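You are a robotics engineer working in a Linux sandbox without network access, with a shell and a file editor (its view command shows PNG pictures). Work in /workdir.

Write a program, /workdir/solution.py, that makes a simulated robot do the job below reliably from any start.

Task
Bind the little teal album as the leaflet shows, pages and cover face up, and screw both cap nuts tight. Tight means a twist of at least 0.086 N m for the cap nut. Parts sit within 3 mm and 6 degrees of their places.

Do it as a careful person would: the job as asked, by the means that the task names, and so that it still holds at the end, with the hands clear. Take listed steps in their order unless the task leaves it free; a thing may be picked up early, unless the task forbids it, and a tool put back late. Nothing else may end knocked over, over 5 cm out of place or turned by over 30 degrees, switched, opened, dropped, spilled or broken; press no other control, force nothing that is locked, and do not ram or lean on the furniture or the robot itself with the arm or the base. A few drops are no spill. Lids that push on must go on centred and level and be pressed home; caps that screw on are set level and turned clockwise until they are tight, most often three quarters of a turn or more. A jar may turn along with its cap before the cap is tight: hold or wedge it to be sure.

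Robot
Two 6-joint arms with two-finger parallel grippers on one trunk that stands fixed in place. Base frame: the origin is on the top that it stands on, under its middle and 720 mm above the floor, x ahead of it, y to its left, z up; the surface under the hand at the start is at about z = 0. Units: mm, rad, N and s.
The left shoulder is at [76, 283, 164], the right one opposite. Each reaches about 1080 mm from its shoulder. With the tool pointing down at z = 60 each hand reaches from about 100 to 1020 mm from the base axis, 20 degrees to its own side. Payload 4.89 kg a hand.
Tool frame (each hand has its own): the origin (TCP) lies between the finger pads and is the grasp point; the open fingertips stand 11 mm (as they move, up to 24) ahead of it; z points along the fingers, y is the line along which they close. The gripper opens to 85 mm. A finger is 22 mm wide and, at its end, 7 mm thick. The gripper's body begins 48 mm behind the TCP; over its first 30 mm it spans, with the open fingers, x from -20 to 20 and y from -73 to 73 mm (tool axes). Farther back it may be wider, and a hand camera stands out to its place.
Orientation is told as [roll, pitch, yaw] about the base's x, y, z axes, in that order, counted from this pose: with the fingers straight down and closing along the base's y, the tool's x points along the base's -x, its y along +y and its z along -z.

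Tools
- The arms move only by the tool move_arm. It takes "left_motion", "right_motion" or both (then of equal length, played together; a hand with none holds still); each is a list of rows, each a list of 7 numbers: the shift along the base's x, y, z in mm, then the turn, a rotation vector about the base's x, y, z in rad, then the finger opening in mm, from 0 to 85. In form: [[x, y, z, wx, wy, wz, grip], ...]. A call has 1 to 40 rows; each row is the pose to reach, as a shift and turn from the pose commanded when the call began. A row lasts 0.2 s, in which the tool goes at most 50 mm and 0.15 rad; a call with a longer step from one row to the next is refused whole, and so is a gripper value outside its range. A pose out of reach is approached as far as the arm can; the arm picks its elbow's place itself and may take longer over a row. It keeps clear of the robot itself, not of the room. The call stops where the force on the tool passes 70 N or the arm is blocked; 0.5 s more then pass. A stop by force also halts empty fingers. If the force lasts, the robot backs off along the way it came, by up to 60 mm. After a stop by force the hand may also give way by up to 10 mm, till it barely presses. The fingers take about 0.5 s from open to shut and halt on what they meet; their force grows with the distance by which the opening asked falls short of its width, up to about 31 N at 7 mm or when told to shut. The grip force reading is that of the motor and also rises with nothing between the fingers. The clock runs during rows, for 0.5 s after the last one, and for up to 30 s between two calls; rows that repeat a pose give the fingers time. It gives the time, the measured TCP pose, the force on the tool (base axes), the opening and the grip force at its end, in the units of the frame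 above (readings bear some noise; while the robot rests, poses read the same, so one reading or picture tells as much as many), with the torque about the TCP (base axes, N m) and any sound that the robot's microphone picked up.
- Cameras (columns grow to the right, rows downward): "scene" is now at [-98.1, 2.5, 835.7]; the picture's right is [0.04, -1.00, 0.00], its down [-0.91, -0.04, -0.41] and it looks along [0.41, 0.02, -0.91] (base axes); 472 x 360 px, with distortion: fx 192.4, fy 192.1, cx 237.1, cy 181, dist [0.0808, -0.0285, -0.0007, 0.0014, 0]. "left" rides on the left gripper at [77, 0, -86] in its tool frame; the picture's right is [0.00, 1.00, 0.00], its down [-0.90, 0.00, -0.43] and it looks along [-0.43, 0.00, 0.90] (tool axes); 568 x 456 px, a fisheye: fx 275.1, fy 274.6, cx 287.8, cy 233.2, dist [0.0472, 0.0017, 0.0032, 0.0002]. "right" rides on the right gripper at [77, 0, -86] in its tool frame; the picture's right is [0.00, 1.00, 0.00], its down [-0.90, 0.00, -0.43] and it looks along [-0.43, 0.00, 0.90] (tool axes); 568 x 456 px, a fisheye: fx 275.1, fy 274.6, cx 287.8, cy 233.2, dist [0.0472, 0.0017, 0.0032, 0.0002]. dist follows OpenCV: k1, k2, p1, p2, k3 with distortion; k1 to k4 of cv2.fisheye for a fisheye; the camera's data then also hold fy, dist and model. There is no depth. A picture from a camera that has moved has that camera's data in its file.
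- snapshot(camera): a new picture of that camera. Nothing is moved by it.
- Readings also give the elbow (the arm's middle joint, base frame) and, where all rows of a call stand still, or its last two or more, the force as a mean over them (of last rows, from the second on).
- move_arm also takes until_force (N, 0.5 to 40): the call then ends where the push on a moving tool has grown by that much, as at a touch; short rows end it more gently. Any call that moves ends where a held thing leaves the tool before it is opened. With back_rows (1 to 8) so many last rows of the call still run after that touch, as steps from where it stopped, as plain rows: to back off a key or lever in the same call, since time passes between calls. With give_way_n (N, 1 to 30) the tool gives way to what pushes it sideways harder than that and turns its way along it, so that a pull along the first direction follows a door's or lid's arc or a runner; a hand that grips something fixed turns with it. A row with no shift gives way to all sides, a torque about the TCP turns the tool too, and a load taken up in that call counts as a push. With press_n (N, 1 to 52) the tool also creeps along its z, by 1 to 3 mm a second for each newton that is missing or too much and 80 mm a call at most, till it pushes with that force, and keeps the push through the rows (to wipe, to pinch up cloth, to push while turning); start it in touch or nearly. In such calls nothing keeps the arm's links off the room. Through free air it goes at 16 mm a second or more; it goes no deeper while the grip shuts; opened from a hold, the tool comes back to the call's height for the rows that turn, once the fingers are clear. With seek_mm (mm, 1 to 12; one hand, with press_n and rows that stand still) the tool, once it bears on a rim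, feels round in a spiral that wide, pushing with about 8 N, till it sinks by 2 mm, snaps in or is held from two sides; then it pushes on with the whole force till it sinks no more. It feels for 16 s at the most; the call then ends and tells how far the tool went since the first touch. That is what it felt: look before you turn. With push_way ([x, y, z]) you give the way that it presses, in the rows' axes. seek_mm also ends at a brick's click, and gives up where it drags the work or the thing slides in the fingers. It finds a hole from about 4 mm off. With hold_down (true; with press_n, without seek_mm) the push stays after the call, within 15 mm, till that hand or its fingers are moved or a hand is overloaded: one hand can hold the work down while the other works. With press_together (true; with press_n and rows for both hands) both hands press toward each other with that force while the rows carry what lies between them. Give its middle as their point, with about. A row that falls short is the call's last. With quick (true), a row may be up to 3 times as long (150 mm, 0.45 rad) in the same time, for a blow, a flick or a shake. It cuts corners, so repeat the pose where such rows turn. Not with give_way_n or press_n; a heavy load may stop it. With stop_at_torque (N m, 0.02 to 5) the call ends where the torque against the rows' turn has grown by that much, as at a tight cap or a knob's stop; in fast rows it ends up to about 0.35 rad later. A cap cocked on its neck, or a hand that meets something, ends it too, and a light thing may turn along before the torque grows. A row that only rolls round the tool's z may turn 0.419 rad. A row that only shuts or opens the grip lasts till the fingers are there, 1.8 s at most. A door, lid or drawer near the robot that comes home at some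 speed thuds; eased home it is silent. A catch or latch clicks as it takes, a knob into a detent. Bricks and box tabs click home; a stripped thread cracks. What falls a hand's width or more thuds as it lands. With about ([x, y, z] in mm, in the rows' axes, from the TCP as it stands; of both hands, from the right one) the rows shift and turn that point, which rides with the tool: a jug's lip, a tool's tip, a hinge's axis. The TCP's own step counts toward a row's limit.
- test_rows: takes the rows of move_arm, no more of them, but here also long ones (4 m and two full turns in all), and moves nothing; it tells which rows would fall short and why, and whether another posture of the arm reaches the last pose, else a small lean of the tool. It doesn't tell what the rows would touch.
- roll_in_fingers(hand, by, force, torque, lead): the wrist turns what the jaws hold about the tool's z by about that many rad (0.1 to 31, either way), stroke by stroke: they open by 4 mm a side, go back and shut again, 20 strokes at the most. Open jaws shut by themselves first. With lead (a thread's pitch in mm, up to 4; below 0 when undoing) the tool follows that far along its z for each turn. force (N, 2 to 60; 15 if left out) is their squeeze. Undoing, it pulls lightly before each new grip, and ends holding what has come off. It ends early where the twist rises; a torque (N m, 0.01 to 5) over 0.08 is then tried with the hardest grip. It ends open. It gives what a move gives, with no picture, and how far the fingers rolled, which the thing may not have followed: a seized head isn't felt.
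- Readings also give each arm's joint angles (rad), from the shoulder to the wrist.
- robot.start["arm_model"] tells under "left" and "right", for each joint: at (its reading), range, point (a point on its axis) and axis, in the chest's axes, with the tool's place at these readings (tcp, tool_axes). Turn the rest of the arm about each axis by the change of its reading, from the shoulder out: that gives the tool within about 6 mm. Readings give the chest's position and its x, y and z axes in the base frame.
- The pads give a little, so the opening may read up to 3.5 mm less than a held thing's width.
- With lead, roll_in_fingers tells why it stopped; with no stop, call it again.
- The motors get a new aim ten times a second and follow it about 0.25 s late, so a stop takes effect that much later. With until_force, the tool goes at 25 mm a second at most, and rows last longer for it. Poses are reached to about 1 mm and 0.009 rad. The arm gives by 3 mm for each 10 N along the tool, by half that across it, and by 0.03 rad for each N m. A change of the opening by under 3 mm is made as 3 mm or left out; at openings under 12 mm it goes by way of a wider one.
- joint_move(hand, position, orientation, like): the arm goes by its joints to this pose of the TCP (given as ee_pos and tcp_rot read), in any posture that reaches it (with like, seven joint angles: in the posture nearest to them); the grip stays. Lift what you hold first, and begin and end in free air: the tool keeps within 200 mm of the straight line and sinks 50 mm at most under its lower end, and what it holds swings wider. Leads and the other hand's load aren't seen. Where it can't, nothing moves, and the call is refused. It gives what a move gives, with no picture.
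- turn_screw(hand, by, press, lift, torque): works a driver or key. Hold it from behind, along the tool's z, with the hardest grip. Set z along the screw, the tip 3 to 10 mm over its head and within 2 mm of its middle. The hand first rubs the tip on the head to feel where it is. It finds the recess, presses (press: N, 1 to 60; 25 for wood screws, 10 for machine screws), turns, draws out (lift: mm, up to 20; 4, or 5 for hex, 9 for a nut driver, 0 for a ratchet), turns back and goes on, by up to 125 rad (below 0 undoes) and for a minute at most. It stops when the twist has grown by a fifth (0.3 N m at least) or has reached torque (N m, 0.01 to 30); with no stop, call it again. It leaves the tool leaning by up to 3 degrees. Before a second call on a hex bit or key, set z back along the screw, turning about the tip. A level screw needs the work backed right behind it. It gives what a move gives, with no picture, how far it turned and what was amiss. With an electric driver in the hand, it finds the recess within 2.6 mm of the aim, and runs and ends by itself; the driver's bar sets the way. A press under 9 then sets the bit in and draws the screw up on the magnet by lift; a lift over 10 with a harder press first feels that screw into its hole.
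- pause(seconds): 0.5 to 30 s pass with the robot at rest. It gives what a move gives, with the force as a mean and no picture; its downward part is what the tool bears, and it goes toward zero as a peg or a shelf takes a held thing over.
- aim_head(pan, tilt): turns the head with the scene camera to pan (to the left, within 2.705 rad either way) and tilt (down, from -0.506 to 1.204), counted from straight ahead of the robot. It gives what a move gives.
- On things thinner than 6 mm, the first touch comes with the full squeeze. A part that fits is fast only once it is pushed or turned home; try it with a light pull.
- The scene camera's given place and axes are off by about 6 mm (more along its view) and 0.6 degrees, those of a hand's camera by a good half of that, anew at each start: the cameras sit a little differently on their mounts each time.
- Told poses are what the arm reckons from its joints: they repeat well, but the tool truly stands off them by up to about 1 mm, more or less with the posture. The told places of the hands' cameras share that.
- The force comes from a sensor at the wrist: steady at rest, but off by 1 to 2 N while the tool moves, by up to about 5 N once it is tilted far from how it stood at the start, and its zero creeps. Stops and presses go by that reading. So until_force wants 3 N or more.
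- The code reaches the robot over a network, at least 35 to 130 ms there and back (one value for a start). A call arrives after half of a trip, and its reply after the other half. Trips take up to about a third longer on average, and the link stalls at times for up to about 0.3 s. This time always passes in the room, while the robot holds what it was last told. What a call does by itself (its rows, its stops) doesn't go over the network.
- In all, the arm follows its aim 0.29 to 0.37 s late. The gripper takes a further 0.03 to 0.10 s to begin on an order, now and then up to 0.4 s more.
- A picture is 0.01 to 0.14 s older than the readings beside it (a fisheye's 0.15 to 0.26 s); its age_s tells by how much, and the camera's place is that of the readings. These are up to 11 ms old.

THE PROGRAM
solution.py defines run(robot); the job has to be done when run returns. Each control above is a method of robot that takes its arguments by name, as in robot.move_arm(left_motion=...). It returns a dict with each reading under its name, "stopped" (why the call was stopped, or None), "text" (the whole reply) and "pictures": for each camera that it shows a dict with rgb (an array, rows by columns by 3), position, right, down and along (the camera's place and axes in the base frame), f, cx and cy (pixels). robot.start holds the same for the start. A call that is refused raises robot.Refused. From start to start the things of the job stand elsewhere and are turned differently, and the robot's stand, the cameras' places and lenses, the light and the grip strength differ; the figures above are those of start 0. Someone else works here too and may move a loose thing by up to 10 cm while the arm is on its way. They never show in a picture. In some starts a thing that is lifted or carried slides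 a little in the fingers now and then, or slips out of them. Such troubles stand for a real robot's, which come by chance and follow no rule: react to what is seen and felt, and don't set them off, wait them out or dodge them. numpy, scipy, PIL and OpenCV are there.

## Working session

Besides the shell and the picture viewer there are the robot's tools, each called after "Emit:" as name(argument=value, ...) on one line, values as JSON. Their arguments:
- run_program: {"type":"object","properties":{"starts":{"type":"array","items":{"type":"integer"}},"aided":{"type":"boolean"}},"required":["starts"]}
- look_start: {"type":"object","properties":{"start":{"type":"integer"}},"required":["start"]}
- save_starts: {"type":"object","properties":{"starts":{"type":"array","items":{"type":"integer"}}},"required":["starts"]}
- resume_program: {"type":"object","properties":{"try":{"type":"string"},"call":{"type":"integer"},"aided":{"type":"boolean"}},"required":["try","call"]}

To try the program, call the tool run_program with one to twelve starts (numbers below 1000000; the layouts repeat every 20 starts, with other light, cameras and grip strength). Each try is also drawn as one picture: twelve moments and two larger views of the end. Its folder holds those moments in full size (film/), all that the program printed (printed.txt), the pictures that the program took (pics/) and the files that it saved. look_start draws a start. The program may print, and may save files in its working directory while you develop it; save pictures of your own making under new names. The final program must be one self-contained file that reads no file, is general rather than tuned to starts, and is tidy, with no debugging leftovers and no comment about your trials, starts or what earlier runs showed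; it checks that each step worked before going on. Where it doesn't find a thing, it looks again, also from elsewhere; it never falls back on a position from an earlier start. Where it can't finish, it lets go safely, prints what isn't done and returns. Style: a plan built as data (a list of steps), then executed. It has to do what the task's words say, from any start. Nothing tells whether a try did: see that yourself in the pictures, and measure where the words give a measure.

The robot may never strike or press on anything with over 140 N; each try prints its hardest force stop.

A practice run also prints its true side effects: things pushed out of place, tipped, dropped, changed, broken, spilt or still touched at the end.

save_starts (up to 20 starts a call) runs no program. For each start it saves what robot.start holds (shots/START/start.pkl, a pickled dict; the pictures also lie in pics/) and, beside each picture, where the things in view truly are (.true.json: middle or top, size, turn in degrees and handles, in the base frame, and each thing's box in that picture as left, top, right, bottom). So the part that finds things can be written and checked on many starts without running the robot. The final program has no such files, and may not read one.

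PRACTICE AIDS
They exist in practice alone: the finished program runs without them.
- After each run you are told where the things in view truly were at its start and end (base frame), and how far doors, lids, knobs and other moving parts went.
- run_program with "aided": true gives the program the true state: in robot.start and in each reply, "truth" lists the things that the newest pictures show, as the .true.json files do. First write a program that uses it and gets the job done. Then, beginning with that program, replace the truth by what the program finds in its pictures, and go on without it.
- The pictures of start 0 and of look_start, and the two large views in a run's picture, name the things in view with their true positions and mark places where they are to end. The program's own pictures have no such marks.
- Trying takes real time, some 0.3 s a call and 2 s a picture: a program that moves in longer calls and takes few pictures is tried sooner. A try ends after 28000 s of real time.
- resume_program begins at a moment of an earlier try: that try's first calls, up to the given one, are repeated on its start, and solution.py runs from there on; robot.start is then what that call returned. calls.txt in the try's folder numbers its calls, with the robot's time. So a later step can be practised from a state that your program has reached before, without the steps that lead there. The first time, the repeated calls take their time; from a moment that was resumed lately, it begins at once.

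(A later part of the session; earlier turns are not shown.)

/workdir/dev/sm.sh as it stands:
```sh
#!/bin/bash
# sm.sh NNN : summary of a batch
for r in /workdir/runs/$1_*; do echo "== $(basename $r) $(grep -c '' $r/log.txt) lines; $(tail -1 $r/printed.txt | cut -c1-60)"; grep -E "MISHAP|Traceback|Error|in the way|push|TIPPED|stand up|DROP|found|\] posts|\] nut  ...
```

```bash
cd /workdir && cat src/50_bench.py
```

```text
# ---------------------------------------------------------------- the bench

SURE, PLAUSIBLE = 0.48, 0.33
CLEAR_HEIGHT = 46.0
DROOP = 16.0    # room left under a carried leaf, which may tip in the fingers


class Bench:
    """What is known of the table: the board, the leaflet, the album and the loose parts."""

    def __init__(self, board, leaflet, wanted):
        self.board, self.wanted = board, Counter(wanted)
        self.jig = board @ frame((0, JIG_Y, BACK.thickness))
        self.bound, self.loose = [], []
        self.height = self.crest = 0.0    # of the stack's top face and of its photos, over the back cover
        self.floors = [Box.spanning(board, (-900, 900), (-900, 900), (-50, -BOARD.thickness)),
                       Part(BOARD, board).box()]
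        self.rests = [Box.spanning(board @ frame((x, y, 0)), (-REST_WIDTH / 2, REST_WIDTH / 2),
                                   (-length / 2, length / 2), (0, REST_HEIGHT)) for x, y, length in RESTS]
        self.leaflet = Box.spanning(leaflet @ frame(axes=turn((-LEAFLET_LEAN, 0, 0))),
                                    (-LEAFLET_LENGTH / 2, LEAFLET_LENGTH / 2), (0, LEAFLET_DEPTH), (0, LEAFLET_HEIGHT))

    def obstacles(self, without=()):
        """Boxes round all that stands or lies on the board."""
        album = [Box.spanning(self.jig, (-75, 75), (-36.5, 36.5), (-BACK.thickness, 0.3)),
                 Box.spanning(self.jig, (-67, 67), (-28.5, 28.5), (-BACK.thickness, self.crest))]
        album += [Box.spanning(self.jig @ frame((x, POST_Y, 0)), (-2.5, 2.5), (-2.5, 2.5), (0, POST_HEIGHT))
                  for x in (-HOLE_X, HOLE_X)]
        return self.rests + album + [part.box() for part in self.bound + self.loose if part not in without]

    def bind(self, part):
        self.bound.append(part)
        self.wanted[part.kind] -= 1
        if part.kind is not NUT:
            self.height += part.kind.thickness
            self.crest = max(self.crest, self.height + part.kind.relief)

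    def follow(self, motion):
        """Move the board and all that is on it."""
        self.board, self.jig = motion @ self.board, motion @ self.jig
        for thing in self.floors + self.rests + self.bound + self.loose:
            thing.pose = motion @ thing.pose

    def lying(self, kind):
        return [part for part in self.loose if part.kind is kind]

    def refresh(self, views):
        """Drop the loose parts that these views show to be gone, and add the missing ones."""
        for part in list(self.loose):
            points = part.box().corners()
            showing = [view for view in nearest_views(part.pose, views)
                       if view.sees(points, [self.leaflet]).mean() > 0.7 and view.facing(part.pose) > 0.45
                       and np.linalg.norm(view.camera[:2, 3] - part.middle[:2]) < 0.9 * view.camera[2, 3]]
            if showing and not self.on_posts(part):
                now = sighted(part.kind, part.pose, showing)
                if now.score < PLAUSIBLE:
                    note("gone", part.kind.name, desc(part.pose), round(now.score, 2))  #DEV
                    self.loose.remove(part)
                elif apart(now, part) > 3:
                    note("shifted", part.kind.name, desc(part.pose), "to", desc(now.pose), round(now.score, 2))  #DEV
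                    part.pose, part.tipped = now.pose, now.tipped
        screens = [self.leaflet] + [part.box().widened(2.0) for part in self.bound if part.kind is NUT]
        for kind, count in self.wanted.items():
            if len(self.lying(kind)) < count:
                for part in find(kind, views, screens):
                    part = self.rested(part, nearest_views(part.pose, views)) if kind is NUT and part.score > SURE else part
                    known = any(other.kind is kind and same_place(other, part) for other in self.loose) \
                        or any(other.kind is kind and apart(other, part) < 3.5 for other in self.bound)
                    if part.score > SURE and not known and len(self.lying(kind)) < count:
                        note("found", kind.name, desc(part.pose), round(part.score, 2))  #DEV
                        self.loose.append(part)

    def rested(self, nut, views):
        """The nut moved along the line of sight till it stands on something, if it fits the views
        there too: one view does not tell how far off it is."""
        poses = []
        for view in views[:1]:
            start = view.camera[:3, 3] - UP * NUT.thickness / 2
            ray = nut.middle - UP * NUT.thickness - start
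            for box in self.floors + [box for box in self.obstacles() if box.half[:2].min() > 20]:
                reach = box.entry(start, ray)
                if abs(reach - 1) < 0.4 and box.distance(start + reach * ray + UP) > 0.5:
                    poses.append(shifted(nut.pose, (reach - 1) * ray))
        poses.sort(key=lambda pose: -pose[2, 3])
        return next((replace(nut, pose=pose) for pose in poses if sighted(NUT, pose, views).score > 0.8 * nut.score), nut)

    def lying_on(self, part):
        """The loose parts that would be lifted along with this one."""
        above = []
        for other in self.loose:
            x, y, z = placed(inverse(part.pose), other.underside()).T
            over = (np.abs(x) < part.kind.length / 2) & (np.abs(y) < part.kind.width / 2)
            if other is not part and over.any() and np.median(z[over]) > -0.5 * part.kind.thickness - 0.5:
                above.append(other)
        return above

    def on_album(self):
        return self.lying_on(Part(BACK, self.jig))

    def on_posts(self, part):
        """Whether a leaf has both posts in its holes, or a nut has one in its thread."""
        if part.kind is NUT:
            x, y, z = placed(inverse(self.jig), part.middle)
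            return np.hypot(abs(x) - HOLE_X, y - POST_Y) < 3.5 and z < POST_HEIGHT + NUT.thickness - 1
        x, y, z = placed(inverse(self.jig), part.holes()).T
        return np.hypot(np.abs(x) - HOLE_X, y - POST_Y).max() < 3.5 and z.max() < POST_HEIGHT + 1

    def free_posts(self):
        capped = [np.sign(placed(inverse(self.jig), part.middle)[0]) for part in self.bound if part.kind is NUT]
        return [side * HOLE_X for side in (-1, 1) if side not in capped]

    def floor_under(self, points):
        """The height of the board or the table under each of these points."""
        points = points + 10 * UP
        return points[..., 2] - np.min([box.entry(points, -UP) for box in self.floors], 0)

    def stands_level(self, nut):
        """Whether a nut stands squarely on the board or the table, leaning on nothing."""
        floors = self.floor_under(nut.middle + 1.5 * ring(12))
        foot = at_height(nut.pose, floors[0] + 1.5)[:3, 3]
        return np.abs(nut.middle[2] - NUT.thickness - floors).max() < 4.0 and np.ptp(floors) < 1 \
            and all(box.distance(foot + 12 * ring(24)).min() > 0.2 for box in self.floors + self.obstacles([nut]))

    def settled(self, part, views):
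        """The part measured anew as lying flat on the board or the table, if it does."""
        kind, floor = part.kind, self.floor_under(part.middle)
        flat = level((*part.middle[:2], floor + kind.thickness), heading_of(part.pose))
        if kind is NUT:
            if not self.stands_level(part):
                return part
            return replace(part, pose=flat if part.tipped else fit_outline(NUT, flat, views, (3, 2, 2), LYING).pose)
        gaps = part.underside()[:, 2] - floor
        if abs(gaps.mean()) > 1.3 or np.abs(gaps).max() > 2.6:
            return part
        lying = measured(kind, flat, views, (3, 2, 2), LYING)
        return lying if lying.score > 0.9 * part.score else part

    def allows(self, hand, tool, opening=None, spare=0.0):
        """Whether the hand can stand at this pose, clear of the leaflet."""
        return hand.reaches(tool, spare) and self.leaflet.distance(hand.hull(tool, opening)).min() > 4 + spare

    def routes(self, hand, goal):
        """Lists of poses that lead to the goal, over what lies on the table and round the leaflet."""
        height = CLEAR_HEIGHT + DROOP * bool(hand.load and hand.load.kind is not NUT)
        start, end = (shifted(pose, UP * max(0.0, height - hand.hull(pose)[:, 2].min())) for pose in (hand.aim, goal))
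        ways = [[]]
        for x, y in (end[:2, 3], start[:2, 3], self.jig[:2, 3], (self.jig[0, 3] + 30, 200 * hand.side),
                     (330, 330 * hand.side), (330, 60 * hand.side)):
            spot = (x, y, max(start[2, 3], end[2, 3]))
            ways.append([frame(spot, start[:3, :3]), frame(spot, end[:3, :3])])
        for way in ways:
            if all(self.allows(hand, pose, spare=-2.5) for pose in hand.path([start, *way, end], 20.0)[2:]):
                yield [start, *way, end, goal]

    def free_places(self, hand, kind, near):
        """Poses at which a part could lie flat on the board with room for the fingers, nearest first."""
        obstacles = self.obstacles()
        along, across = (26, 26) if kind is NUT else (kind.length / 2 + 6, kind.width / 2 + 16)
        patch = grid(np.linspace(-along, along, 21), np.linspace(-across, across, 13), [2 - kind.thickness])
        spots = placed(self.board, grid(np.arange(-400, 401, 20), np.arange(-90, 91, 15), [kind.thickness]))
        for spot in sorted(spots, key=lambda spot: np.linalg.norm(spot[:2] - near[:2, 3])):
            for heading in heading_of(self.board) + np.arange(4) * np.pi / 2:
                points = placed(level(spot, heading), patch)
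                if hand.fold(frame(spot, FINGERS_DOWN)) > FOLD_NEAREST + 12 \
                        and self.floors[1].distance(points - 3 * UP).max() < 3 \
                        and all(box.distance(points).min() > 3 and np.isinf(box.entry(points, UP)).all()
                                for box in obstacles if box.distance(spot) < 110):
                    yield level(spot, heading)


def apart(first, second):
    """How far two poses of a part lie apart, at its middle or at its ends."""
    reach = 0 if first.kind is NUT else first.kind.length / 2
    ends = [placed(part.pose, grid((-reach, reach), [0], [0])) for part in (first, second)]
    return min(np.linalg.norm(ends[0] - other, axis=1).max() for other in (ends[1], ends[1][::-1]))


# ---------------------------------------------------------------- choosing a grasp

OVERHANG = 2.5
MOST_OVERHANG = 8.0


@dataclass
class Grasp:
    """The tool's pose for shutting the fingers across a part, and their opening before."""
    tool: np.ndarray
    opening: float
    grounded: bool    # the fingertips have to go down to the floor
    cost: float

    def approach(self):
        """The poses before, at and after the grasp."""
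        return advanced(self.tool, -60), self.tool, shifted(self.tool, UP * 35)


def overhang(kind, held):
    """How far the fingers reach below a part that has this pose in the tool frame."""
    return -placed(inverse(held), finger_points(kind.width))[:, 2].min() - kind.thickness


def on_edge(part):
    """Whether a strip leans so steeply that the fingers will take it by its faces."""
    return part.kind is SPACER and abs(part.pose[2, 1]) > 0.48


def stances(part):
    """Ways to set the fingers across a part: their axes, the offset along it, and a cost."""
    if part.kind is NUT:
        yaws = heading_of(part.pose) + np.array([0, np.pi]) if part.tipped == 1 else np.arange(24) * np.pi / 12
        for yaw, pitch, offset in grid(yaws, np.arange(-4, 5) * 0.15, (0, -3.5, 3.5, -7, 7)):
            yield tool_pose((0, 0, 0), yaw, (0, pitch, 0))[:3, :3], offset, \
                2 * abs(pitch) + 0.08 * abs(offset) + bool(pitch or offset)
        return
    roll = np.arctan2(part.pose[2, 1], part.pose[2, 2])
    askew = [roll] if on_edge(part) else [0.0] if abs(roll) < 0.03 else roll * np.array([0, 0.35, 0.7, 1])
    for flip, off_roll, pitch, offset in grid((0, np.pi), askew, (0, -0.16, 0.16, -0.26, 0.26, -0.36, 0.36, -0.48, 0.48),
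                                              (0, -8, 8, -16, 16, -25, 25, -35, 35, -46, 46, -56, 56)):
        axes = part.pose[:3, :3] @ turn((-off_roll, 0, 0)) @ turn((0, pitch, 0)) @ turn(UP * flip) @ FINGERS_DOWN
        yield axes, offset, 2.5 * abs(pitch) + 2 * abs(off_roll) + 0.012 * abs(offset) + (abs(offset) > 40)


def grasp_at(part, axes, offset, opening, floors, obstacles):
    """The grasp with the fingers sunk as deep round the part as is useful and possible."""
    kind, tip = part.kind, tip_reach(part.kind.width)
    along = axes[:, 0] if kind is NUT else part.pose[:3, 0]
    tool = advanced(frame(placed(part.pose, (0, 0, -kind.thickness / 2)) + offset * along, axes), -tip)
    pitch, roll = np.abs(axes[:, 2] @ part.pose[:3, :2])
    useful = 3.0 if kind is NUT else kind.width / 2 * roll - FINGER_WIDTH / 4 * pitch + kind.thickness / 2 + OVERHANG
    sweep = [finger_points(width) for width in (kind.width, opening)]
    starts = placed(advanced(tool, -100), np.vstack([*sweep, BODY_POINTS]))
    to_floor, to_obstacle = (min((box.entry(starts, axes[:, 2]).min() for box in boxes), default=np.inf) - 100
                             for boxes in (floors, obstacles))
    grounded = kind is not NUT and to_floor < min(useful - 0.5, to_obstacle - 1.2)
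    tool = advanced(tool, to_floor if grounded else min(useful, to_floor - 0.6, to_obstacle - 0.8))
    held = inverse(tool) @ part.pose
    if kind is NUT:
        bite, enough = tip - placed(held, (0, 0, -NUT_DOME))[2], 5.4
    elif on_edge(part):
        bite, enough = tip - placed(held, (offset, 0, 0))[2], 4.0
    else:
        rims = [placed(held, grid(offset + np.linspace(-20, 20, 41), [side * kind.width / 2], [0])) for side in (-1, 1)]
        bite = min(tip - rim[np.abs(rim[:, 0]) < FINGER_WIDTH / 2, 2].min(initial=np.inf) for rim in rims)
        # The pads' straight ends ride up a thin edge; their corners do not.
        bite, enough = bite - 1.5 * (pitch < 0.11), 3.0
    if bite < 0.42 * enough:
        return None
    cost = 2.5 * max(0.0, 1 - bite / enough) + 0.3 * grounded + 0.3 * (opening < kind.width + 7) \
        + 0.03 * (useful - min(useful, to_obstacle))
    return Grasp(tool, opening, grounded, cost + (overhang(kind, held) > MOST_OVERHANG - 1))


def grasps(bench, hand, part, without=()):
    """The feasible grasps, best first."""
    floors, near, found = [bench.floors[0], bench.floors[1].widened(1.0)], [], []
    for box in bench.obstacles([part, *without]):
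        if box.half[:2].min() > 20 and np.isfinite(box.entry(part.middle + 3 * UP, -UP)):
            floors.append(box.widened(1.0))
        elif box.distance(part.middle) < 130:
            near.append(box)
    if part.failures % 2 and part.kind is not NUT and not on_edge(part):    # it may lie on something unseen
        floors.append(Box.spanning(part.pose, (-90, 90), (-60, 60), (-part.kind.thickness - 5, -part.kind.thickness)))
    for axes, offset, cost in sorted(stances(part), key=lambda stance: stance[2]):
        while found and found[0].cost <= cost:
            yield found.pop(0)
        for spare, margin in ((8.0, 3.0), (8.0, 1.5), (4.5, 1.0)):
            grasp = grasp_at(part, axes, offset, part.kind.width + spare, floors, [box.widened(margin) for box in near])
            if grasp and all(bench.allows(hand, advanced(grasp.tool, -back), grasp.opening, 1.0) for back in (0, 60)):
                grasp.cost += cost + 0.1 * (3 - margin) + 0.04 * abs(hand.wrist_angle(grasp.tool)[0]) \
                    + 0.15 * (not bench.allows(hand, grasp.tool, grasp.opening, 7.0))
                found = sorted(found + [grasp], key=lambda grasp: grasp.cost)
    yield from found


def best_grasp(bench, hand, part, without=()):
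    return next(grasps(bench, hand, part, without), None)


def swing(place, first, last):
    """Poses that pitch the tool about its fingertips, just over a nut at this place."""
    return [advanced(tool_pose(place[:3, 3] + UP * 3, heading_of(place), (0, pitch, 0)), -tip_reach(NUT.width))
            for pitch in np.linspace(first, last, int(abs(last - first) / 0.12) + 2)]


# ---------------------------------------------------------------- pushing a part clear

def rim_spots(part):
    """Spots on the part's upper rim, each with the level direction into the part and a cost."""
    kind = part.kind
    if kind is NUT:
        return [(placed(part.pose, -way * kind.width / 2 - UP * NUT_DOME), part.pose[:3, :3] @ way, 0) for way in ring(12)]
    ends = [((side * kind.length / 2, y, 0), -side * part.pose[:3, 0], abs(y))
            for side in (-1, 1) for y in ((0,) if kind is SPACER else (0, -17, 17))]
    edges = [((x, side * kind.width / 2, 0), -side * part.pose[:3, 1], abs(x) / 3) for side in (-1, 1) for x in (0, -50, 50, -63, 63)]
    # Pushed up or down its slope, a steep leaf could turn on its face.
    return [(placed(part.pose, spot), unit(way * (1, 1, 0)), cost) for spot, way, cost in ends + edges
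            if kind is SPACER or abs(way[2]) < 0.3]


def pushes(bench, hand, part, tried):
    """Ways to push a part to where it can be grasped: the pose of the shut fingers beside it, and
    their shift. Short pushes come first, and those unlike the ones already tried."""
    kind = part.kind
    boxes = bench.floors + [box.widened(1.5) for box in bench.obstacles([part]) if box.distance(part.middle) < 260]

    def swept(points, shift):
        return points + np.linspace(0, 1, 30)[:, None, None] * shift

    def helps(shift):
        """Whether the part can slide that far and then be grasped well."""
        sole = part.underside() + 1.5 * UP
        flat = Part(kind, level((*(part.middle + shift)[:2], bench.board[2, 3] + kind.thickness), heading_of(part.pose)))
        lies_flat = all(box.distance(flat.underside() + UP).min() > 0 for box in boxes)
        grasp = all(box.distance(swept(sole, shift)).min() > min(0, box.distance(sole).min()) - 1 for box in boxes) \
            and best_grasp(bench, hand, flat if lies_flat else Part(kind, shifted(part.pose, shift)), [part])
        return grasp and grasp.cost < 1.7

    def fingers_for(spot, shift):
        way = unit(shift)
        for pitch, turned in itertools.product((0, 0.35, -0.35), np.arange(4) * np.pi / 2):
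            tool = tool_pose((0, 0, 0), np.arctan2(way[1], way[0]) + turned, (0, pitch, 0))
            points = hand.hull(tool, 0.0)
            tip = points[points[:, 2].argmin(), 2]
            low = points[points[:, 2] < tip + 16]
            tool = shifted(tool, spot + UP * (60 - tip) - low.mean(0) * (1, 1, 0) - way * (np.ptp(low @ way) / 2 + 4))
            room = min(box.entry(swept(hand.hull(tool, 0.0), shift), -UP).min() for box in boxes)
            tool = shifted(tool, -UP * min(room - 0.3, 60 + kind.thickness + 2))
            if room > 61.2 and all(bench.allows(hand, shifted(tool, share * shift), 0.0, 3.0) for share in (0, 0.5, 1)):
                yield tool, shift

    def repeats(way):
        return sum(unit(old) @ way > 0.7 for old in tried)

    options = [(distance + cost + 70 * repeats(way), spot, (distance + 8) * way)
               for spot, way, cost in rim_spots(part) for distance in (20, 45, 75, 105) if repeats(way) < 3]
    options.sort(key=lambda option: option[0])
    for wary in (True, False):
        for _, spot, shift in options:
            if next(fingers_for(spot, shift), None) and (not wary or helps(shift - 8 * unit(shift))):
                yield from fingers_for(spot, shift)
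```

```bash
cd /workdir && sed -n 1,330p src/60_job.py
```

```text
# ---------------------------------------------------------------- the job

HIGH = 330.0
# Rounds of places (x, y to the hand's own side, z, yaw) from which to look over the table.
LOOKOUTS = [
    [(335, 390, 225, 0.0), (335, 220, 225, 0.0), (335, 50, 225, 0.0)],
    [(320, 470, 190, 1.2), (300, 300, 190, 2.2), (280, 140, 190, 2.2), (260, 0, 190, 0.6)],
    [(380, 560, 300, 0.0), (370, 330, 300, -0.8), (350, 110, 300, -0.8)],
]
SQUEEZE = 5.0
NUT_GRIP = 15.2    # the TCP over a held nut's top
TIGHT = 0.086      # N m
# The torques asked in successive rolls: the later ones are for pads that slip before they reach the first.
TORQUES = [1.6 * TIGHT] * 5 + [1.45 * TIGHT, 1.3 * TIGHT, 1.2 * TIGHT]
TRIES = 16
# The tool's pitches for tipping a nut over: at taking it, and at letting it go on its side or its foot.
TAKING_PITCH, TIPPED_PITCHES = -0.62, (0.95, 0.75)


def held_squarely(nut):
    """Whether a nut sits upright in the middle of the pads; its pose is in the tool frame."""
    return tilt_of(nut.pose) < 0.05 and abs(nut.middle[0]) < 2.5 and abs(nut.middle[2] - NUT_GRIP) < 2.5


class Job:
    def __init__(self, robot, wanted):
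        self.robot, self.wanted = robot, wanted
        self.hands = [Hand(robot, "left"), Hand(robot, "right")]
        self.bench = self.busy = None
        self.pushed = []    # the shifts by which parts were pushed since the last good grip

    # ------------------------------------------------------------ moving about

    def use(self, hand):
        """Only one hand at a time is over the board; the other waits at its own side."""
        if self.busy not in (None, hand):
            self.park(self.busy)
        self.busy = hand
        return hand

    def hand_for(self, spot):
        if self.busy and abs(spot[1]) < 60:
            return self.busy
        return self.hands[0 if spot[1] > 0 else 1]

    def park(self, hand):
        rest = tool_pose((400, 400 * hand.side, HIGH), 0)
        if self.bench and hand.aim[2, 3] < 200:
            self.travel(hand, rest)
        else:
            hand.move(at_height(hand.aim, HIGH), rest)
        self.busy = None

    def route(self, hand, goal, *onward):
        """A way to the goal, and on from there, that the arm can follow; None if there is none."""
        return next((way for way in self.bench.routes(hand, goal) if hand.can_follow([*way, *onward])), None)

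    def travel(self, hand, goal, *onward, grip=None):
        way = self.route(hand, goal, *onward)
        if way is None:
            raise Mishap(f"the {hand.name} hand finds no clear way")
        hand.move(*way, grip=grip, step=30.0 if hand.load else 45.0)

    def look_at(self, hand, spot, yaw, height=85.0):
        """A view of the spot from the nearest place over it that the hand can take."""
        shifts = sorted(grid(np.arange(-125, 126, 25), np.arange(-125, 126, 25), [height]), key=np.linalg.norm)
        for shift, turned in itertools.product(shifts, (0, np.pi)):
            pose = tool_pose(spot + shift, yaw + turned)
            way = self.bench.allows(hand, pose, 85.0, 4.0) and self.route(hand, pose)
            if way:
                hand.move(*way, grip=85.0, step=45.0)
                return hand.look()
        raise Mishap(f"the {hand.name} hand cannot get over a part")

    def look_round(self, hand, lookouts):
        self.use(hand)
        views = []
        for x, y, z, yaw in lookouts:
            pose = tool_pose((x, y * hand.side, z), yaw * hand.side)
            if self.bench is None:
                hand.move(at_height(pose, max(z, hand.aim[2, 3])), pose)
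            elif self.bench.allows(hand, pose, 85.0, 4.0):
                self.travel(hand, pose, grip=85.0)
            views.append(hand.look())
        return views

    # ------------------------------------------------------------ the survey

    def survey(self):
        """Find the album, calibrate both cameras on it, then find all the rest."""
        for hand in self.hands:
            self.park(hand)
            hand.outlook = hand.look()
        views = []
        for lookouts in LOOKOUTS:
            for hand in self.hands:
                views += self.look_round(hand, lookouts)
                hand.eye.learn_grey([view for view in views if view.eye is hand.eye])
            covers = [cover for cover in find(BACK, views) if cover.score > 0.65]
            if covers:
                break
        else:
            raise Mishap("the back cover is not to be seen")
        guess = level((*covers[0].middle[:2], BOARD.thickness + BACK.thickness), heading_of(covers[0].pose))
        for hand in self.hands[::-1]:
            self.calibrate(self.use(hand), guess, [view for view in views if view.eye is hand.eye])
        board = fit_outline(BOARD, self.busy.jig @ frame((0, -JIG_Y, -BACK.thickness)), views, freedom=LYING).pose
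        leaflet = find_leaflet(board, views)
        note("board", desc(board), "leaflet", leaflet is not None and desc(leaflet))  #DEV
        if leaflet is None:
            raise Mishap("the leaflet is not to be seen")
        self.bench = Bench(board, leaflet, self.wanted)
        self.bench.refresh(views)

    def calibrate(self, hand, guess, far_views):
        """Measure the back cover and the camera's true mounting together, from both ends and by touch."""
        views, heading = [], heading_of(guess)
        for height, turned, ahead in ((130, np.pi, 40), (52, np.pi, 10), (130, 0, 40), (52, 0, 10)):
            pose = tool_pose(guess[:3, 3] + UP * height, heading + turned) @ frame((-ahead, 0, 0))
            hand.move(at_height(pose, max(pose[2, 3], hand.aim[2, 3])), pose, grip=85.0)
            views.append(hand.look())
        hand.reconcile()
        fit = fit_outline(BACK, guess, views, (20, 14, 9, 6, 4), (10, 10, 1, FIXED, FIXED, 0.1), eye=hand.eye)
        if fit.support < 0.55:
            raise Mishap(f"the {hand.name} camera does not make out the back cover")
        over = tool_pose(placed(fit.pose, (0, -8, tip_reach(14))), heading)
        hand.move(shifted(over, UP * 30), shifted(over, UP * 6), grip=14.0)
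        touched = hand.feel(shifted(over, UP * -5))
        top = hand.pose[2, 3] - tip_reach(hand.opening)
        hand.move(shifted(over, UP * 50))
        if not touched or abs(top - fit.pose[2, 3]) > 3:
            raise Mishap("the back cover is not felt where it is seen")
        fit = fit_outline(BACK, at_height(fit.pose, top), views + far_views, (4, 3, 2, 2), LYING, eye=hand.eye)
        hand.jig = fit_outline(BACK, fit.pose, views, (2, 2), LYING).pose
        note("jig", hand.name, desc(hand.jig), round(fit.support, 2), hand.eye.error[:3, 3])  #DEV

    def board_motion(self, hands):
        """How the board has moved, as these waiting hands see it; also gives their new views."""
        before = fit_outline(BOARD, self.bench.board, [hand.outlook for hand in hands], freedom=LYING)
        views = [hand.look() for hand in hands]
        after = fit_outline(BOARD, before.pose, views, (80, 60, 40, 25, 14, 8, 5, 3, 2), ADRIFT)
        note("board watch", [hand.name for hand in hands], desc(inverse(before.pose) @ after.pose), round(before.support, 2), round(after.support, 2), after.sides[:4])  #DEV
        return (after.pose @ inverse(before.pose) if after.support > 0.6 * before.support else None), views

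    def board_stays(self):
        """Whether the board lies where it did; if not, it is measured anew from both ends."""
        busy, jig = self.busy, self.bench.jig
        motion, _ = self.board_motion([hand for hand in self.hands if hand is not busy])
        if motion is not None and np.linalg.norm((motion @ jig - jig)[:3, 3]) < 3.5:
            return True
        self.withdraw()
        self.busy = busy
        motion, views = self.board_motion(self.hands)
        if motion is None:
            raise Mishap("the board is not clearly seen")
        self.bench.follow(motion)
        for hand, view in zip(self.hands, views):
            hand.jig, hand.outlook, hand.unsure = motion @ hand.jig, view, True
        return False

    def find_posts(self, hand):
        """Correct the back cover's pose by both posts, as seen from either end of the album."""
        tips = placed(hand.jig, grid((-HOLE_X, HOLE_X), [POST_Y], [POST_HEIGHT]))
        views = [self.look_at(hand, tips.mean(0), heading_of(hand.jig) + turned, 45) for turned in (0, np.pi)]
        fits = [fit_outline(POST, frame(tip), views, (9, 6, 4, 3, 2, 2), LYING) for tip in tips]
        first, second = (fit.pose[:3, 3] for fit in fits)
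        note("posts", hand.name, first - tips[0], second - tips[1], [round(fit.support, 2) for fit in fits])  #DEV
        if min(fit.support for fit in fits) > 0.45 and abs(np.linalg.norm(second - first) - 2 * HOLE_X) < 3.0:
            spine = level((first + second) / 2, np.arctan2(*(second - first)[1::-1]))
            hand.jig, hand.unsure = spine @ frame((0, -POST_Y, -POST_HEIGHT)), False

    def carry_to_album(self, hand, place):
        """Bring the held part to this pose in the back cover's frame, wherever that is by then."""
        self.travel(hand, hand.jig @ place @ inverse(hand.load.pose))
        if not self.board_stays():
            self.travel(hand, hand.jig @ place @ inverse(hand.load.pose))
        self.check_load(hand)

    # ------------------------------------------------------------ picking up and laying down

    def locate(self, kind):
        """The loose part of that kind to deal with first; looks round if any is missing."""
        bench = self.bench
        for lookouts in LOOKOUTS:
            for hand in sorted(self.hands, key=lambda hand: hand is not self.busy):
                if len(bench.lying(kind)) < bench.wanted[kind]:
                    bench.refresh(self.look_round(hand, lookouts))
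        if not bench.lying(kind):
            raise Mishap(f"no {kind.name} is to be seen")
        for part in bench.on_album():
            if part.kind is kind:
                return part
            self.lay_down(self.take(part))

        def trouble(part):
            grasp = best_grasp(bench, self.hand_for(part.middle), part)
            return 5 * len(bench.lying_on(part)) + (grasp.cost if grasp else 20) + part.failures
        return min(bench.lying(kind), key=trouble)

    def inspect(self, hand, part):
        """Measure the part from close by: narrow parts from the side too."""
        grasp = best_grasp(self.bench, hand, part)
        yaw = yaw_and_lean(grasp.tool)[0] if grasp else heading_of(part.pose)
        views, side = [], np.copysign(np.pi / 2, -part.pose[:3, 2] @ turn(UP * yaw)[:, 1])
        for turned in (side, 0) if part.kind.width < 30 else (0,):
            views.append(self.look_at(hand, part.middle, yaw + turned))
            self.bench.refresh(views[-1:])
            if part not in self.bench.loose:
                raise Mishap(f"the {part.kind.name} is no longer where it was")
        now = self.bench.settled(sighted(part.kind, part.pose, views, (6, 4, 3, 2, 2)), views)
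        note("inspect", part.kind.name, desc(now.pose), round(now.score, 2), "TIPPED" * now.tipped)  #DEV
        if now.score < PLAUSIBLE:
            self.bench.loose.remove(part)
            raise Mishap(f"the {part.kind.name} is not clearly seen")
        part.pose, part.tipped = now.pose, now.tipped
        return views

    def take(self, part, aside=()):
        """Pick the part up, first setting aside what is in the way. Gives the hand."""
        bench = self.bench
        hand = self.use(self.hand_for(part.middle))
        views = self.inspect(hand, part)
        grasp = self.choose_grasp(hand, part)
        others = [other for other in bench.loose if other is not part and other not in aside]
        in_the_way = [other for other in bench.lying_on(part) if other in others]
        if not grasp:
            in_the_way += [other for other in others
                           if other.box().distance(part.middle) < 100 and best_grasp(bench, hand, part, [other])
                           and not best_grasp(bench, hand, part)]
        if in_the_way:
            note("in the way", in_the_way[0].kind.name)  #DEV
            self.lay_down(self.take(in_the_way[0], (*aside, part)), away_from=part)
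            return self.take(part, (*aside, in_the_way[0]))
        poor = grasp and grasp.cost > 3.3 and not on_edge(part)
        awkward = not grasp or part.failures % 4 == 3 or (poor and (part.failures or len(self.pushed) < 2))
        if awkward and not bench.on_posts(part) and self.push_clear(hand, part):
            raise Mishap(f"the {part.kind.name} had to be pushed clear first")
        if not grasp:
            raise Mishap(f"there is no room to grasp the {part.kind.name}")
        note("grasp", desc(grasp.tool), "open", grasp.opening, "grounded", grasp.grounded, "cost", round(grasp.cost, 2))  #DEV
        self.travel(hand, *grasp.approach(), grip=grasp.opening)
        hand.move(advanced(grasp.tool, -28))
        view = hand.look()
        now = sighted(part.kind, part.pose, [view], (5, 3, 2))
        note("last look", desc(now.pose), round(now.score, 2))  #DEV
        part.failures += 1
        if now.score < PLAUSIBLE or np.linalg.norm(view.project(now.middle) - view.project(part.middle)) > 9:
            bench.refresh([view])
            raise Mishap(f"the {part.kind.name} has moved")
        if not part.tipped:
            pose = bench.settled(measured(part.kind, part.pose, views + [view], (3, 2)), views + [view]).pose
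            grasp.tool, part.pose = pose @ inverse(part.pose) @ grasp.tool, pose
        self.grip(hand, part, grasp)
        return hand

    def choose_grasp(self, hand, part):
        """The best grasp that the arm can reach; after failures, another one."""
        skipped = 12 * (part.failures // 2 % 3)
        options = itertools.chain(*(itertools.islice(grasps(self.bench, hand, part), *span)
                                    for span in ((skipped, 120), (skipped,))))
        return next((grasp for grasp in options if self.route(hand, *grasp.approach())), None)

    def push_clear(self, hand, part):
        """Push a part that cannot be grasped to a better place; False if there is no way to."""
        for tool, shift in itertools.islice(pushes(self.bench, hand, part, self.pushed), 120):
            way = [shifted(tool, offset) for offset in (UP * 35, -UP, shift, shift + UP * 35)]
            if self.route(hand, *way):
                note("push", part.kind.name, desc(tool), "by", shift)  #DEV
                self.travel(hand, *way, grip=0.0)
                hand.feel(shifted(tool, UP * 4), step=4.0) or hand.feel(shifted(tool, -UP))
                blocked = hand.feel(shifted(hand.aim, shift), force=5.0, step=4.0)
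                hand.move(shifted(hand.aim, -3 * unit(shift)), shifted(hand.aim, UP * 35 - 3 * unit(shift)), step=8.0)
                self.pushed += [shift] * (3 if blocked else 1)
                self.bench.loose.remove(part)
                self.bench.refresh([self.look_at(hand, part.middle + shift / 2, yaw_and_lean(tool)[0], 120)])
                return True
        return False

    def grip(self, hand, part, grasp):
        """Lower the fingers round the part, shut them, lift, and see how it sits in them."""
        kind = part.kind
        swing = tip_reach(kind.width) - tip_reach(grasp.opening)
        touched = hand.feel(advanced(grasp.tool, -4), step=2.5) \
            or hand.feel(advanced(grasp.tool, swing + 2.5 if grasp.grounded else 0), step=0.8)
        short = placed(inverse(hand.pose), grasp.tool[:3, 3])[2]
        if touched and short > 2.0:
            raise Mishap(f"the fingers met something above the {kind.name}")
        if touched and swing > 0.8:
            hand.move(advanced(hand.aim, 0.4 - swing))
        hand.set_grip(0.0 if on_edge(part) else kind.width - SQUEEZE)
        held = inverse(hand.pose) @ (level(part.middle, yaw_and_lean(hand.pose)[0]) if kind is NUT else part.pose)
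        hand.load = Part(kind, shifted(held, (0, -held[1, 3], 0)))
        note("gripped", "opening", hand.opening, "force", hand.reading("finger_force"), hand.reading("force"), "short", round(short, 2))  #DEV
        if not hand.holding or hand.opening > kind.width + 2 or hand.reading("finger_force") < 9:
            hand.load = None
            raise Mishap(f"the fingers did not take hold of the {kind.name}")
        self.bench.loose.remove(part)
        self.pushed.clear()
        hand.load.failures = part.failures
        hand.move(shifted(hand.aim, UP * 30), step=6.0)
        self.check_load(hand)

    def check_load(self, hand):
        """Measure the held part in the fingers. Gives its pose in the base frame."""
        load = hand.load
        if not hand.holding:
            raise Mishap(f"the {load.kind.name} slipped out of the fingers")
        view = hand.look()
        best = in_fingers(Part(load.kind, view.tool @ load.pose), view)
        load.score = best.score
        note("in hand", desc(inverse(view.tool @ frame(axes=FINGERS_DOWN)) @ best.pose), round(best.score, 2), "was", desc(frame(axes=FINGERS_DOWN) @ load.pose), "opening", hand.opening)  #DEV
        if best.score > PLAUSIBLE:
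            load.pose = inverse(view.tool) @ best.pose
        return view.tool @ load.pose

    def lay_down(self, hand, away_from=None):
        """Lay the held part flat on a free place of the board."""
        bench, load = self.bench, hand.load
        roll = np.arctan2(-load.pose[1, 2], -load.pose[2, 2]) if load.kind is SPACER else 0.0
        upright = hand.opening < 8 or abs(roll) > 0.6
        held = frame(load.pose[:3, 3], turn((0.6, 0, 0)) @ FINGERS_DOWN) if upright else load.pose
        for place in bench.free_places(hand, load.kind, hand.aim):
            tool = place @ inverse(held)
            tool = shifted(tool, UP * (bench.board[2, 3] - hand.hull(tool)[:, 2].min()))
            if bench.allows(hand, tool, spare=4.0) and (away_from is None or away_from.box().distance(place[:3, 3]) > 50) \
                    and self.route(hand, shifted(tool, UP * 30), tool):
                break
        else:
            raise Mishap(f"there is no free place for the {load.kind.name}")
        note("lay down", load.kind.name, desc(place), "on edge", upright)  #DEV
```

```bash
cd /workdir && sed -n 330,622p src/60_job.py; dev/sm.sh 045 2>&1 | tail -32
```

```text
        note("lay down", load.kind.name, desc(place), "on edge", upright)  #DEV
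        self.travel(hand, shifted(tool, UP * 30), tool)
        if not hand.feel(shifted(tool, UP * 6), force=4.0, step=3.0):
            hand.feel(shifted(tool, UP * -3))
        if upright:
            hand.move(shifted(hand.aim, UP * 5))
        self.let_go(hand, 14.0)
        bench.loose.append(Part(load.kind, place, failures=max(0, load.failures - 1)))
        if upright:
            self.topple(hand, place)

    def topple(self, hand, place):
        """Sweep the shut fingers across a strip's place, just above it, in case it stands on its edge."""
        over = tool_pose(placed(place, UP * (4 + tip_reach(0))), yaw_and_lean(hand.aim)[0])
        start, end = (over @ frame((0, y, 0)) for y in (-19, 10))
        self.travel(hand, shifted(start, UP * 20), grip=0.0)
        hand.feel(start, step=3.0) or hand.feel(end, step=3.0)
        hand.move(shifted(hand.aim, UP * 25), step=8.0)

    def let_go(self, hand, spare):
        hand.set_grip(hand.load.kind.width + spare)
        hand.load = None
        hand.move(advanced(hand.aim, -22), step=8.0)

    def tidy_hand(self):
        """After a mishap: free the hand, and look for anything that it has lost."""
        hand, bench = self.busy, self.bench
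        if bench is None or hand is None:
            return
        spot, yaw = at_height(hand.aim, PLAN_HEIGHT)[:3, 3], yaw_and_lean(hand.aim)[0]
        if not hand.holding and hand.hull(hand.aim)[:, 2].min() < CLEAR_HEIGHT - 5:
            hand.set_grip(min(85.0, hand.opening + 6))
            hand.move(advanced(hand.aim, -25), step=8.0)
        self.board_stays()
        if hand.holding:
            self.lay_down(hand)
        elif hand.load:
            kind, failures, hand.load = hand.load.kind, hand.load.failures, None
            if np.linalg.norm(spot - bench.jig[:3, 3]) < 110:
                found = [self.nut_on_post(hand, x) for x in bench.free_posts()] if kind is NUT \
                    else [self.leaf_on_posts(hand, kind)]
                bench.loose += filter(None, found)
            known = list(bench.loose)
            bench.refresh([self.look_at(hand, spot, yaw, 150)])
            for part in bench.lying(kind):
                part.failures = part.failures if part in known else failures

    # ------------------------------------------------------------ threading the leaves

    def seat(self, hand, kind):
        """Where the next leaf belongs."""
        return hand.jig @ frame((0, POST_Y - kind.hole_y, self.bench.height + kind.thickness))

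    def thread(self, kind):
        """Put the next leaf over both posts."""
        part = self.locate(kind)
        hand = self.use(self.hand_for(part.middle))
        if hand.unsure:
            self.find_posts(hand)
        if self.bench.on_posts(part) and part.failures != 1:
            self.bench.loose.remove(part)
        else:
            hand = self.take(part)
            load = hand.load
            if load.score < PLAUSIBLE or overhang(kind, load.pose) > MOST_OVERHANG or tilt_of(load.pose) > 0.6 \
                    or hand.opening < kind.width - 5 or abs(load.middle[0]) > 42:
                raise Mishap(f"the {kind.name} sits askew in the fingers")
            self.lower_onto_posts(hand)
            self.let_go(hand, 8.0)
        self.press_home(hand, kind)

    def lower_onto_posts(self, hand):
        load = hand.load
        seats = [self.seat(hand, load.kind) @ frame(axes=turn(UP * angle))
                 for angle in ((0, np.pi) if load.kind is SPACER else (0,))]
        seat = min(seats, key=lambda seat: abs(hand.wrist_angle(seat @ inverse(load.pose))[0]))
        tips = hand.jig[2, 3] + POST_HEIGHT
        over = at_height(inverse(hand.jig) @ seat, POST_HEIGHT + load.kind.thickness + 2.5)
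        self.carry_to_album(hand, shifted(over, UP * (DROOP + 12)))
        for dx, dy in ((0, 0), (0, 0), (0.7, 0), (-0.7, 0), (0, 0.7), (0, -0.7)):
            self.line_up(hand, hand.jig @ over @ frame((dx, dy, 0)))
            if overhang(load.kind, load.pose) > MOST_OVERHANG + 1:
                raise Mishap(f"the {load.kind.name} has slid in the fingers")
            floor = hand.jig[2, 3] + self.bench.crest + 0.8
            hand.feel(shifted(hand.aim, UP * (floor - hand.hull(hand.pose)[:, 2].min())))
            part = Part(load.kind, self.check_load(hand))
            note("lowered", desc(part.pose), "holes", placed(inverse(hand.jig), part.holes()).ravel())  #DEV
            if load.score > PLAUSIBLE and part.holes()[:, 2].max() - load.kind.thickness < tips - 2.5:
                return
            hand.move(shifted(hand.aim, UP * (tips + 8 - part.box().corners()[:, 2].min())), step=6.0)
        hand.unsure = True
        raise Mishap(f"the {load.kind.name} does not go over the posts")

    def line_up(self, hand, goal):
        """Bring the held part to this pose, as the camera sees it."""
        load, nudge = hand.load, np.zeros(3)
        for _ in range(5):
            tool = shifted(goal @ inverse(load.pose), nudge)
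            hand.move(shifted(tool, UP * 4), tool, step=4.0)
            before, part = load.pose, Part(load.kind, self.check_load(hand))
            if load.score < PLAUSIBLE:
                raise Mishap(f"the {load.kind.name} is not clearly seen in the fingers")
            wanted = Part(load.kind, goal)
            misses = (wanted.middle - part.middle)[None] if load.kind is NUT else wanted.holes() - part.holes()
            note("line up", misses.ravel(), "nudge", nudge)  #DEV
            if np.linalg.norm(misses[:, :2], axis=1).max() < 0.5 and np.abs(misses[:, 2]).max() < 1.5:
                return
            if np.linalg.norm(before[:3, 3] - load.pose[:3, 3]) < 0.8:
                nudge += 0.6 * np.clip(misses.mean(0), -1, 1) * (1, 1, 0)

    def leaf_on_posts(self, hand, kind):
        """The next leaf as it lies or hangs on the posts; None if it is not there."""
        seat = self.seat(hand, kind)
        view = self.look_at(hand, seat[:3, 3], 0.0, 55)
        part = measured(kind, seat, [view], (3, 2, 2), THREADED)
        for rise, pitch in ((5, 0), (4, 0.06), (4, -0.06), (10, 0), (8, 0.12), (8, -0.12), (15, 0)):
            if part.score < 0.7:
                hanging = measured(kind, seat @ frame((0, 0, rise), turn((0, pitch, 0))), [view], (6, 4, 3, 2), THREADED)
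                part = hanging if hanging.score > part.score + 0.1 else part
        note("on posts?", desc(part.pose), round(part.score, 2), "rise", placed(inverse(seat), part.holes())[:, 2])  #DEV
        return part if part.score > SURE and self.bench.on_posts(part) and part.middle[2] > seat[2, 3] - 2 else None

    def press_home(self, hand, kind):
        """See that the leaf lies down on the stack; while it hangs on the posts, press and rub it."""
        seat = self.seat(hand, kind)
        for _ in range(4):
            part = self.leaf_on_posts(hand, kind)
            if part is None:
                self.bench.refresh([self.look_at(hand, seat[:3, 3], np.pi / 2, 120)])
                raise Mishap(f"the {kind.name} did not stay on the posts")
            rise = placed(inverse(seat), part.holes())[:, 2]
            if np.abs(rise).max() < 1.3:
                return self.bench.bind(part)
            press = tool_pose(placed(seat, (0, kind.hole_y, tip_reach(0))), heading_of(seat))
            self.travel(hand, shifted(press, UP * (rise.max() + 4)), grip=0.0)
            hand.feel(shifted(press, UP * -3), force=6.0)
            if abs(hand.pose[2, 3] - press[2, 3]) < 1.0:
                return self.bench.bind(Part(kind, seat))
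            hand.wipe(*2 * ring(8), *1.2 * ring(8), np.zeros(3))
        part.failures = 1
        self.bench.loose.append(part)
        raise Mishap(f"the {kind.name} does not lie down on the stack")

    # ------------------------------------------------------------ the cap nuts

    def screw(self):
        """Set a cap nut on a free post, unless one stands there already, and turn it tight."""
        bench = self.bench
        nut = next((nut for nut in bench.lying(NUT) if bench.on_posts(nut)), None)
        if nut:
            hand = self.use(self.busy or self.hand_for(nut.middle))
        else:
            nut = self.locate(NUT)
            hand = self.take(nut)
            if nut.tipped:
                self.stand_up(hand, nut.tipped)
                raise Mishap("the cap nut had to be stood upright first")
            if not held_squarely(hand.load) or not bench.stands_level(nut):
                raise Mishap("the cap nut had to be stood level first")
            nut = self.set_on_post(hand, np.array([bench.free_posts()[0], POST_Y, POST_HEIGHT]))
        self.tighten(hand, nut)

    def stand_up(self, hand, quarters):
        """Set the held nut down where the hand has room to swing, and tip it over so many times."""
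        bench, obstacles = self.bench, [self.bench.leaflet, *self.bench.obstacles()]
        for place in bench.free_places(hand, NUT, hand.aim):
            tool = shifted(place @ inverse(hand.load.pose), UP * 10)
            sweep = swing(place, 0.0, TAKING_PITCH) + swing(place, TAKING_PITCH, TIPPED_PITCHES[0])
            hull = np.vstack([hand.hull(shifted(pose, UP * -12), NUT.width + 8) for pose in sweep])
            wrists = np.array([placed(pose, UP * -WRIST_BEHIND) for pose in sweep])
            if all(hand.reaches(pose, 4.0) for pose in sweep) and bench.leaflet.distance(wrists).min() > 200 \
                    and all(box.distance(hull).min() > 3 for box in obstacles) and self.route(hand, tool, *sweep):
                break
        else:
            raise Mishap("there is no room to turn the cap nut over")
        note("stand up", quarters, desc(place))  #DEV
        self.travel(hand, tool, *sweep)
        hand.feel(shifted(tool, UP * -14))
        self.let_go(hand, 8.0)
        bench.loose.append(Part(NUT, place))
        pitch = 0.0
        for tipped in TIPPED_PITCHES[-quarters:]:
            for onward, opening in ((TAKING_PITCH, NUT.width - SQUEEZE), (tipped, NUT.width + 8)):
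                hand.move(*swing(place, pitch, onward))
                hand.feel(shifted(hand.aim, UP * -11))
                hand.set_grip(opening)
                note("quarter", hand.opening, hand.reading("finger_force"))  #DEV
                pitch = onward
        hand.move(*swing(place, pitch, 0.0))

    def set_on_post(self, hand, place):
        """Lower the held nut till the post is inside it. Gives the nut as it stands there."""
        tip = placed(hand.jig, place)
        axes = hand.upright_over(tip)[:3, :3] @ hand.load.pose[:3, :3]
        self.carry_to_album(hand, inverse(hand.jig) @ frame(tip + UP * (NUT.thickness + 26), axes))
        post = fit_outline(POST, hand.jig @ frame(place), [hand.look()], (8, 5, 3, 2, 2), LYING)
        note("post", post.pose[:3, 3] - tip, round(post.support, 2))  #DEV
        tip = post.pose[:3, 3] if post.support > 0.6 else placed(hand.jig, place)
        over = frame(tip + UP * (NUT.thickness + 2.0), axes)
        for dx, dy in ((0, 0), (0, 0), (1.2, 0), (-1.2, 0), (0, 1.2), (0, -1.2)):
            self.line_up(hand, shifted(over, (dx, dy, 0)))
            if not held_squarely(hand.load):
                raise Mishap("the cap nut has slid in the fingers")
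            # The thread's catching may be felt before the nut is right down, so feel twice.
            lowest = shifted(hand.aim, UP * -9)
            touched = all(hand.feel(lowest, force=4.0, step=0.7) for _ in range(2))
            nut = Part(NUT, self.check_load(hand))
            foot = min(nut.middle[2], hand.pose[2, 3] - NUT_GRIP) - NUT.thickness
            note("nut bottom over tip", nut.middle[2] - NUT.thickness - tip[2], foot - tip[2], (nut.middle - over[:3, 3])[:2])  #DEV
            if touched and foot < tip[2] - 1.7:
                self.bench.loose.append(nut)
                return nut
            hand.move(shifted(hand.aim, UP * 4), step=4.0)
        raise Mishap("the cap nut does not go over the post")

    def nut_on_post(self, hand, post_x):
        """The nut that stands or sits on that post; None if there is none."""
        tip = placed(hand.jig, (post_x, POST_Y, POST_HEIGHT))
        views = [self.look_at(hand, tip, yaw, 50) for yaw in (np.pi / 2, 0.0)]
        tops = (hand.jig[2, 3] + self.bench.height + NUT.thickness, tip[2] + NUT.thickness - 3.5)
        nut = max((measured(NUT, frame((*tip[:2], top)), views) for top in tops), key=lambda nut: nut.score)
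        note("nut", desc(nut.pose), round(nut.score, 2), "over its seat", round(nut.middle[2] - tops[0], 2))  #DEV
        return nut if nut.score > PLAUSIBLE and self.bench.on_posts(nut) else None

    def tighten(self, hand, nut):
        """Turn the nut down the post till it has twice withstood the torque; then see that it is down."""
        post_x = np.copysign(HOLE_X, placed(inverse(hand.jig), nut.middle)[0])
        post = hand.jig @ frame((post_x, POST_Y, self.bench.height))
        seated, withstood = post[2, 3] + NUT.thickness, 0
        if hand.load and abs(hand.load.middle[0]) > 1.2:
            hand.set_grip(NUT.width + 8)
            hand.load = None
        for torque in TORQUES:
            if not hand.load:
                tool = hand.upright_over(at_height(post, nut.middle[2] + NUT_GRIP)[:3, 3])
                if np.linalg.norm((hand.aim - tool)[:3, 3]) > 8:
                    self.travel(hand, shifted(tool, UP * 20), grip=NUT.width + 8)
                hand.settle(tool)
            angle, borne = hand.roll(6.0 if withstood else 14.0, torque)
            nut.pose = at_height(nut.pose, max(seated, nut.middle[2] - THREAD_PITCH * angle / (2 * np.pi)))
            withstood += borne > 1.15 * TIGHT
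            if withstood > 1 and borne > 1.15 * TIGHT:
                break
        hand.move(advanced(hand.aim, -22), step=8.0)
        seen = self.nut_on_post(hand, post_x)
        if seen is None:
            self.bench.loose.remove(nut)
            raise Mishap("the cap nut did not stay on its post")
        nut.pose = seen.pose
        if withstood < 2 or seen.middle[2] > seated + 3.0:
            raise Mishap("the cap nut does not come tight")
        self.bench.loose.remove(nut)
        self.bench.bind(seen)

    def withdraw(self):
        if self.busy:
            self.park(self.busy)

    def persist(self, step, arguments):
        """Carry out a step, beginning it anew after a mishap. Gives None, or the last mishap."""
        for attempt in range(TRIES):
            try:
                if attempt:
                    self.tidy_hand()
                return step(self, *arguments)
            except (Mishap, self.robot.Refused) as mishap:
                note("MISHAP", mishap)  #DEV
                reason = str(mishap)
        return reason


LEAVES = [YELLOW, SPACER, PINK, SPACER, CREAM, FRONT]

PLAN = [
    ("find the album and its parts", Job.survey, ()),
    *[(f"thread the {kind.name} onto the posts", Job.thread, (kind,)) for kind in LEAVES],
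    ("screw the first cap nut tight", Job.screw, ()),
    ("screw the second cap nut tight", Job.screw, ()),
    ("take the hands away", Job.withdraw, ()),
]


def run(robot):
    job = Job(robot, LEAVES + [NUT, NUT])
    for index, (name, step, arguments) in enumerate(PLAN):
        note("=====", name)  #DEV
        reason = job.persist(step, arguments)
        if reason:
            job.persist(Job.tidy_hand, ())
            job.persist(Job.withdraw, ())
            print(f"Stopped: {reason}. Not done:", "; ".join(name for name, _, _ in PLAN[index:-1]))
            return
    print("The album is bound.")
[107] nut [319.98 25.02 38.2 ]  0.81 over its seat 1.5
[119] nut [319.84 -54.77 38.2 ]  0.76 over its seat 1.5
== 045_start96 195 lines; The album is bound.
[16] found yellow page [ 347.02 -205.57 16.04] hd 91.08 lean [-5.8 0.3] 0.99
[16] found spacer strip [285.62 140.23 10.39] hd -76.45 lean [-0.5 2.9] 0.99
[16] found spacer strip [ 412. -418.21 8.77] hd 8.04 lean [2.3 5.4] 0.94
[16] found pink page [386.16 388.4 14.01] hd 127.79 lean [-6.8 9.1] 0.89
[16] found cream page [346.04 154.41 20.08] hd -91.08 lean [0.1 0.3] 0.99
[16] found front cover [ 240.38 -344.58 18.44] hd -88.01 lean [ 0.2 -0.3] 0.99
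[16] found cap nut [ 302.49 -344.47 18.5 ]  0.94
[16] found cap nut [ 310.49 -302.42 18.5 ]  0.9
[91] nut [269.79 25.68 36.59]  0.72 over its seat 0.39
[103] nut [270.36 -54.65 37.01]  0.76 over its seat 0.81
== 045_start97 275 lines; The album is bound.
[16] found yellow page [ 362.76 -237.19 14.62] hd -29.20 lean [-4.9 -0.9] 1.0
[16] found spacer strip [ 328.34 -435.94 19.43] hd 62.30 lean [-0.5 15.5] 1.0
[16] found spacer strip [408.08 177.55 10.4 ] hd 3.52 lean [0.5 0.2] 0.99
[16] found pink page [425.52 255.52 16.11] hd 28.17 lean [-0.5 10.4] 0.96
[16] found cream page [342.63 90.8 13.26] hd 63.18 lean [0.5 6.4] 0.92
[16] found front cover [ 290.92 -394.77 19.01] hd -87.98 lean [-0.1 -1.3] 0.78
[16] found cap nut [ 213.32 -137.11 11.8 ]  0.93
[16] found cap nut [227.51 25.98 17.8 ]  0.84
[55] push cream page [306.35 19.45 33.44] hd -117.15 lean [ 0. -0.] by [12.78 24.91 -0. ]
[56] found cream page [343.95 92.93 13.44] hd 62.62 lean [ 6.4 10.5] 1.0
[56] MISHAP the cream page had to be pushed clear first
[60] MISHAP the cream page sits askew in the fingers
[84] MISHAP the cream page does not go over the posts
[87] found cream page [ 419.66 -100.98 8.96] hd -89.69 lean [-0. 1.1] 0.99
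[87] MISHAP the cream page has moved
[115] nut [321.62 -22.97 37.58]  0.74 over its seat 0.88
[119] MISHAP the cap nut had to be stood level first
[131] nut [ 321.36 -103.15 37.21]  0.71 over its seat 0.51
```

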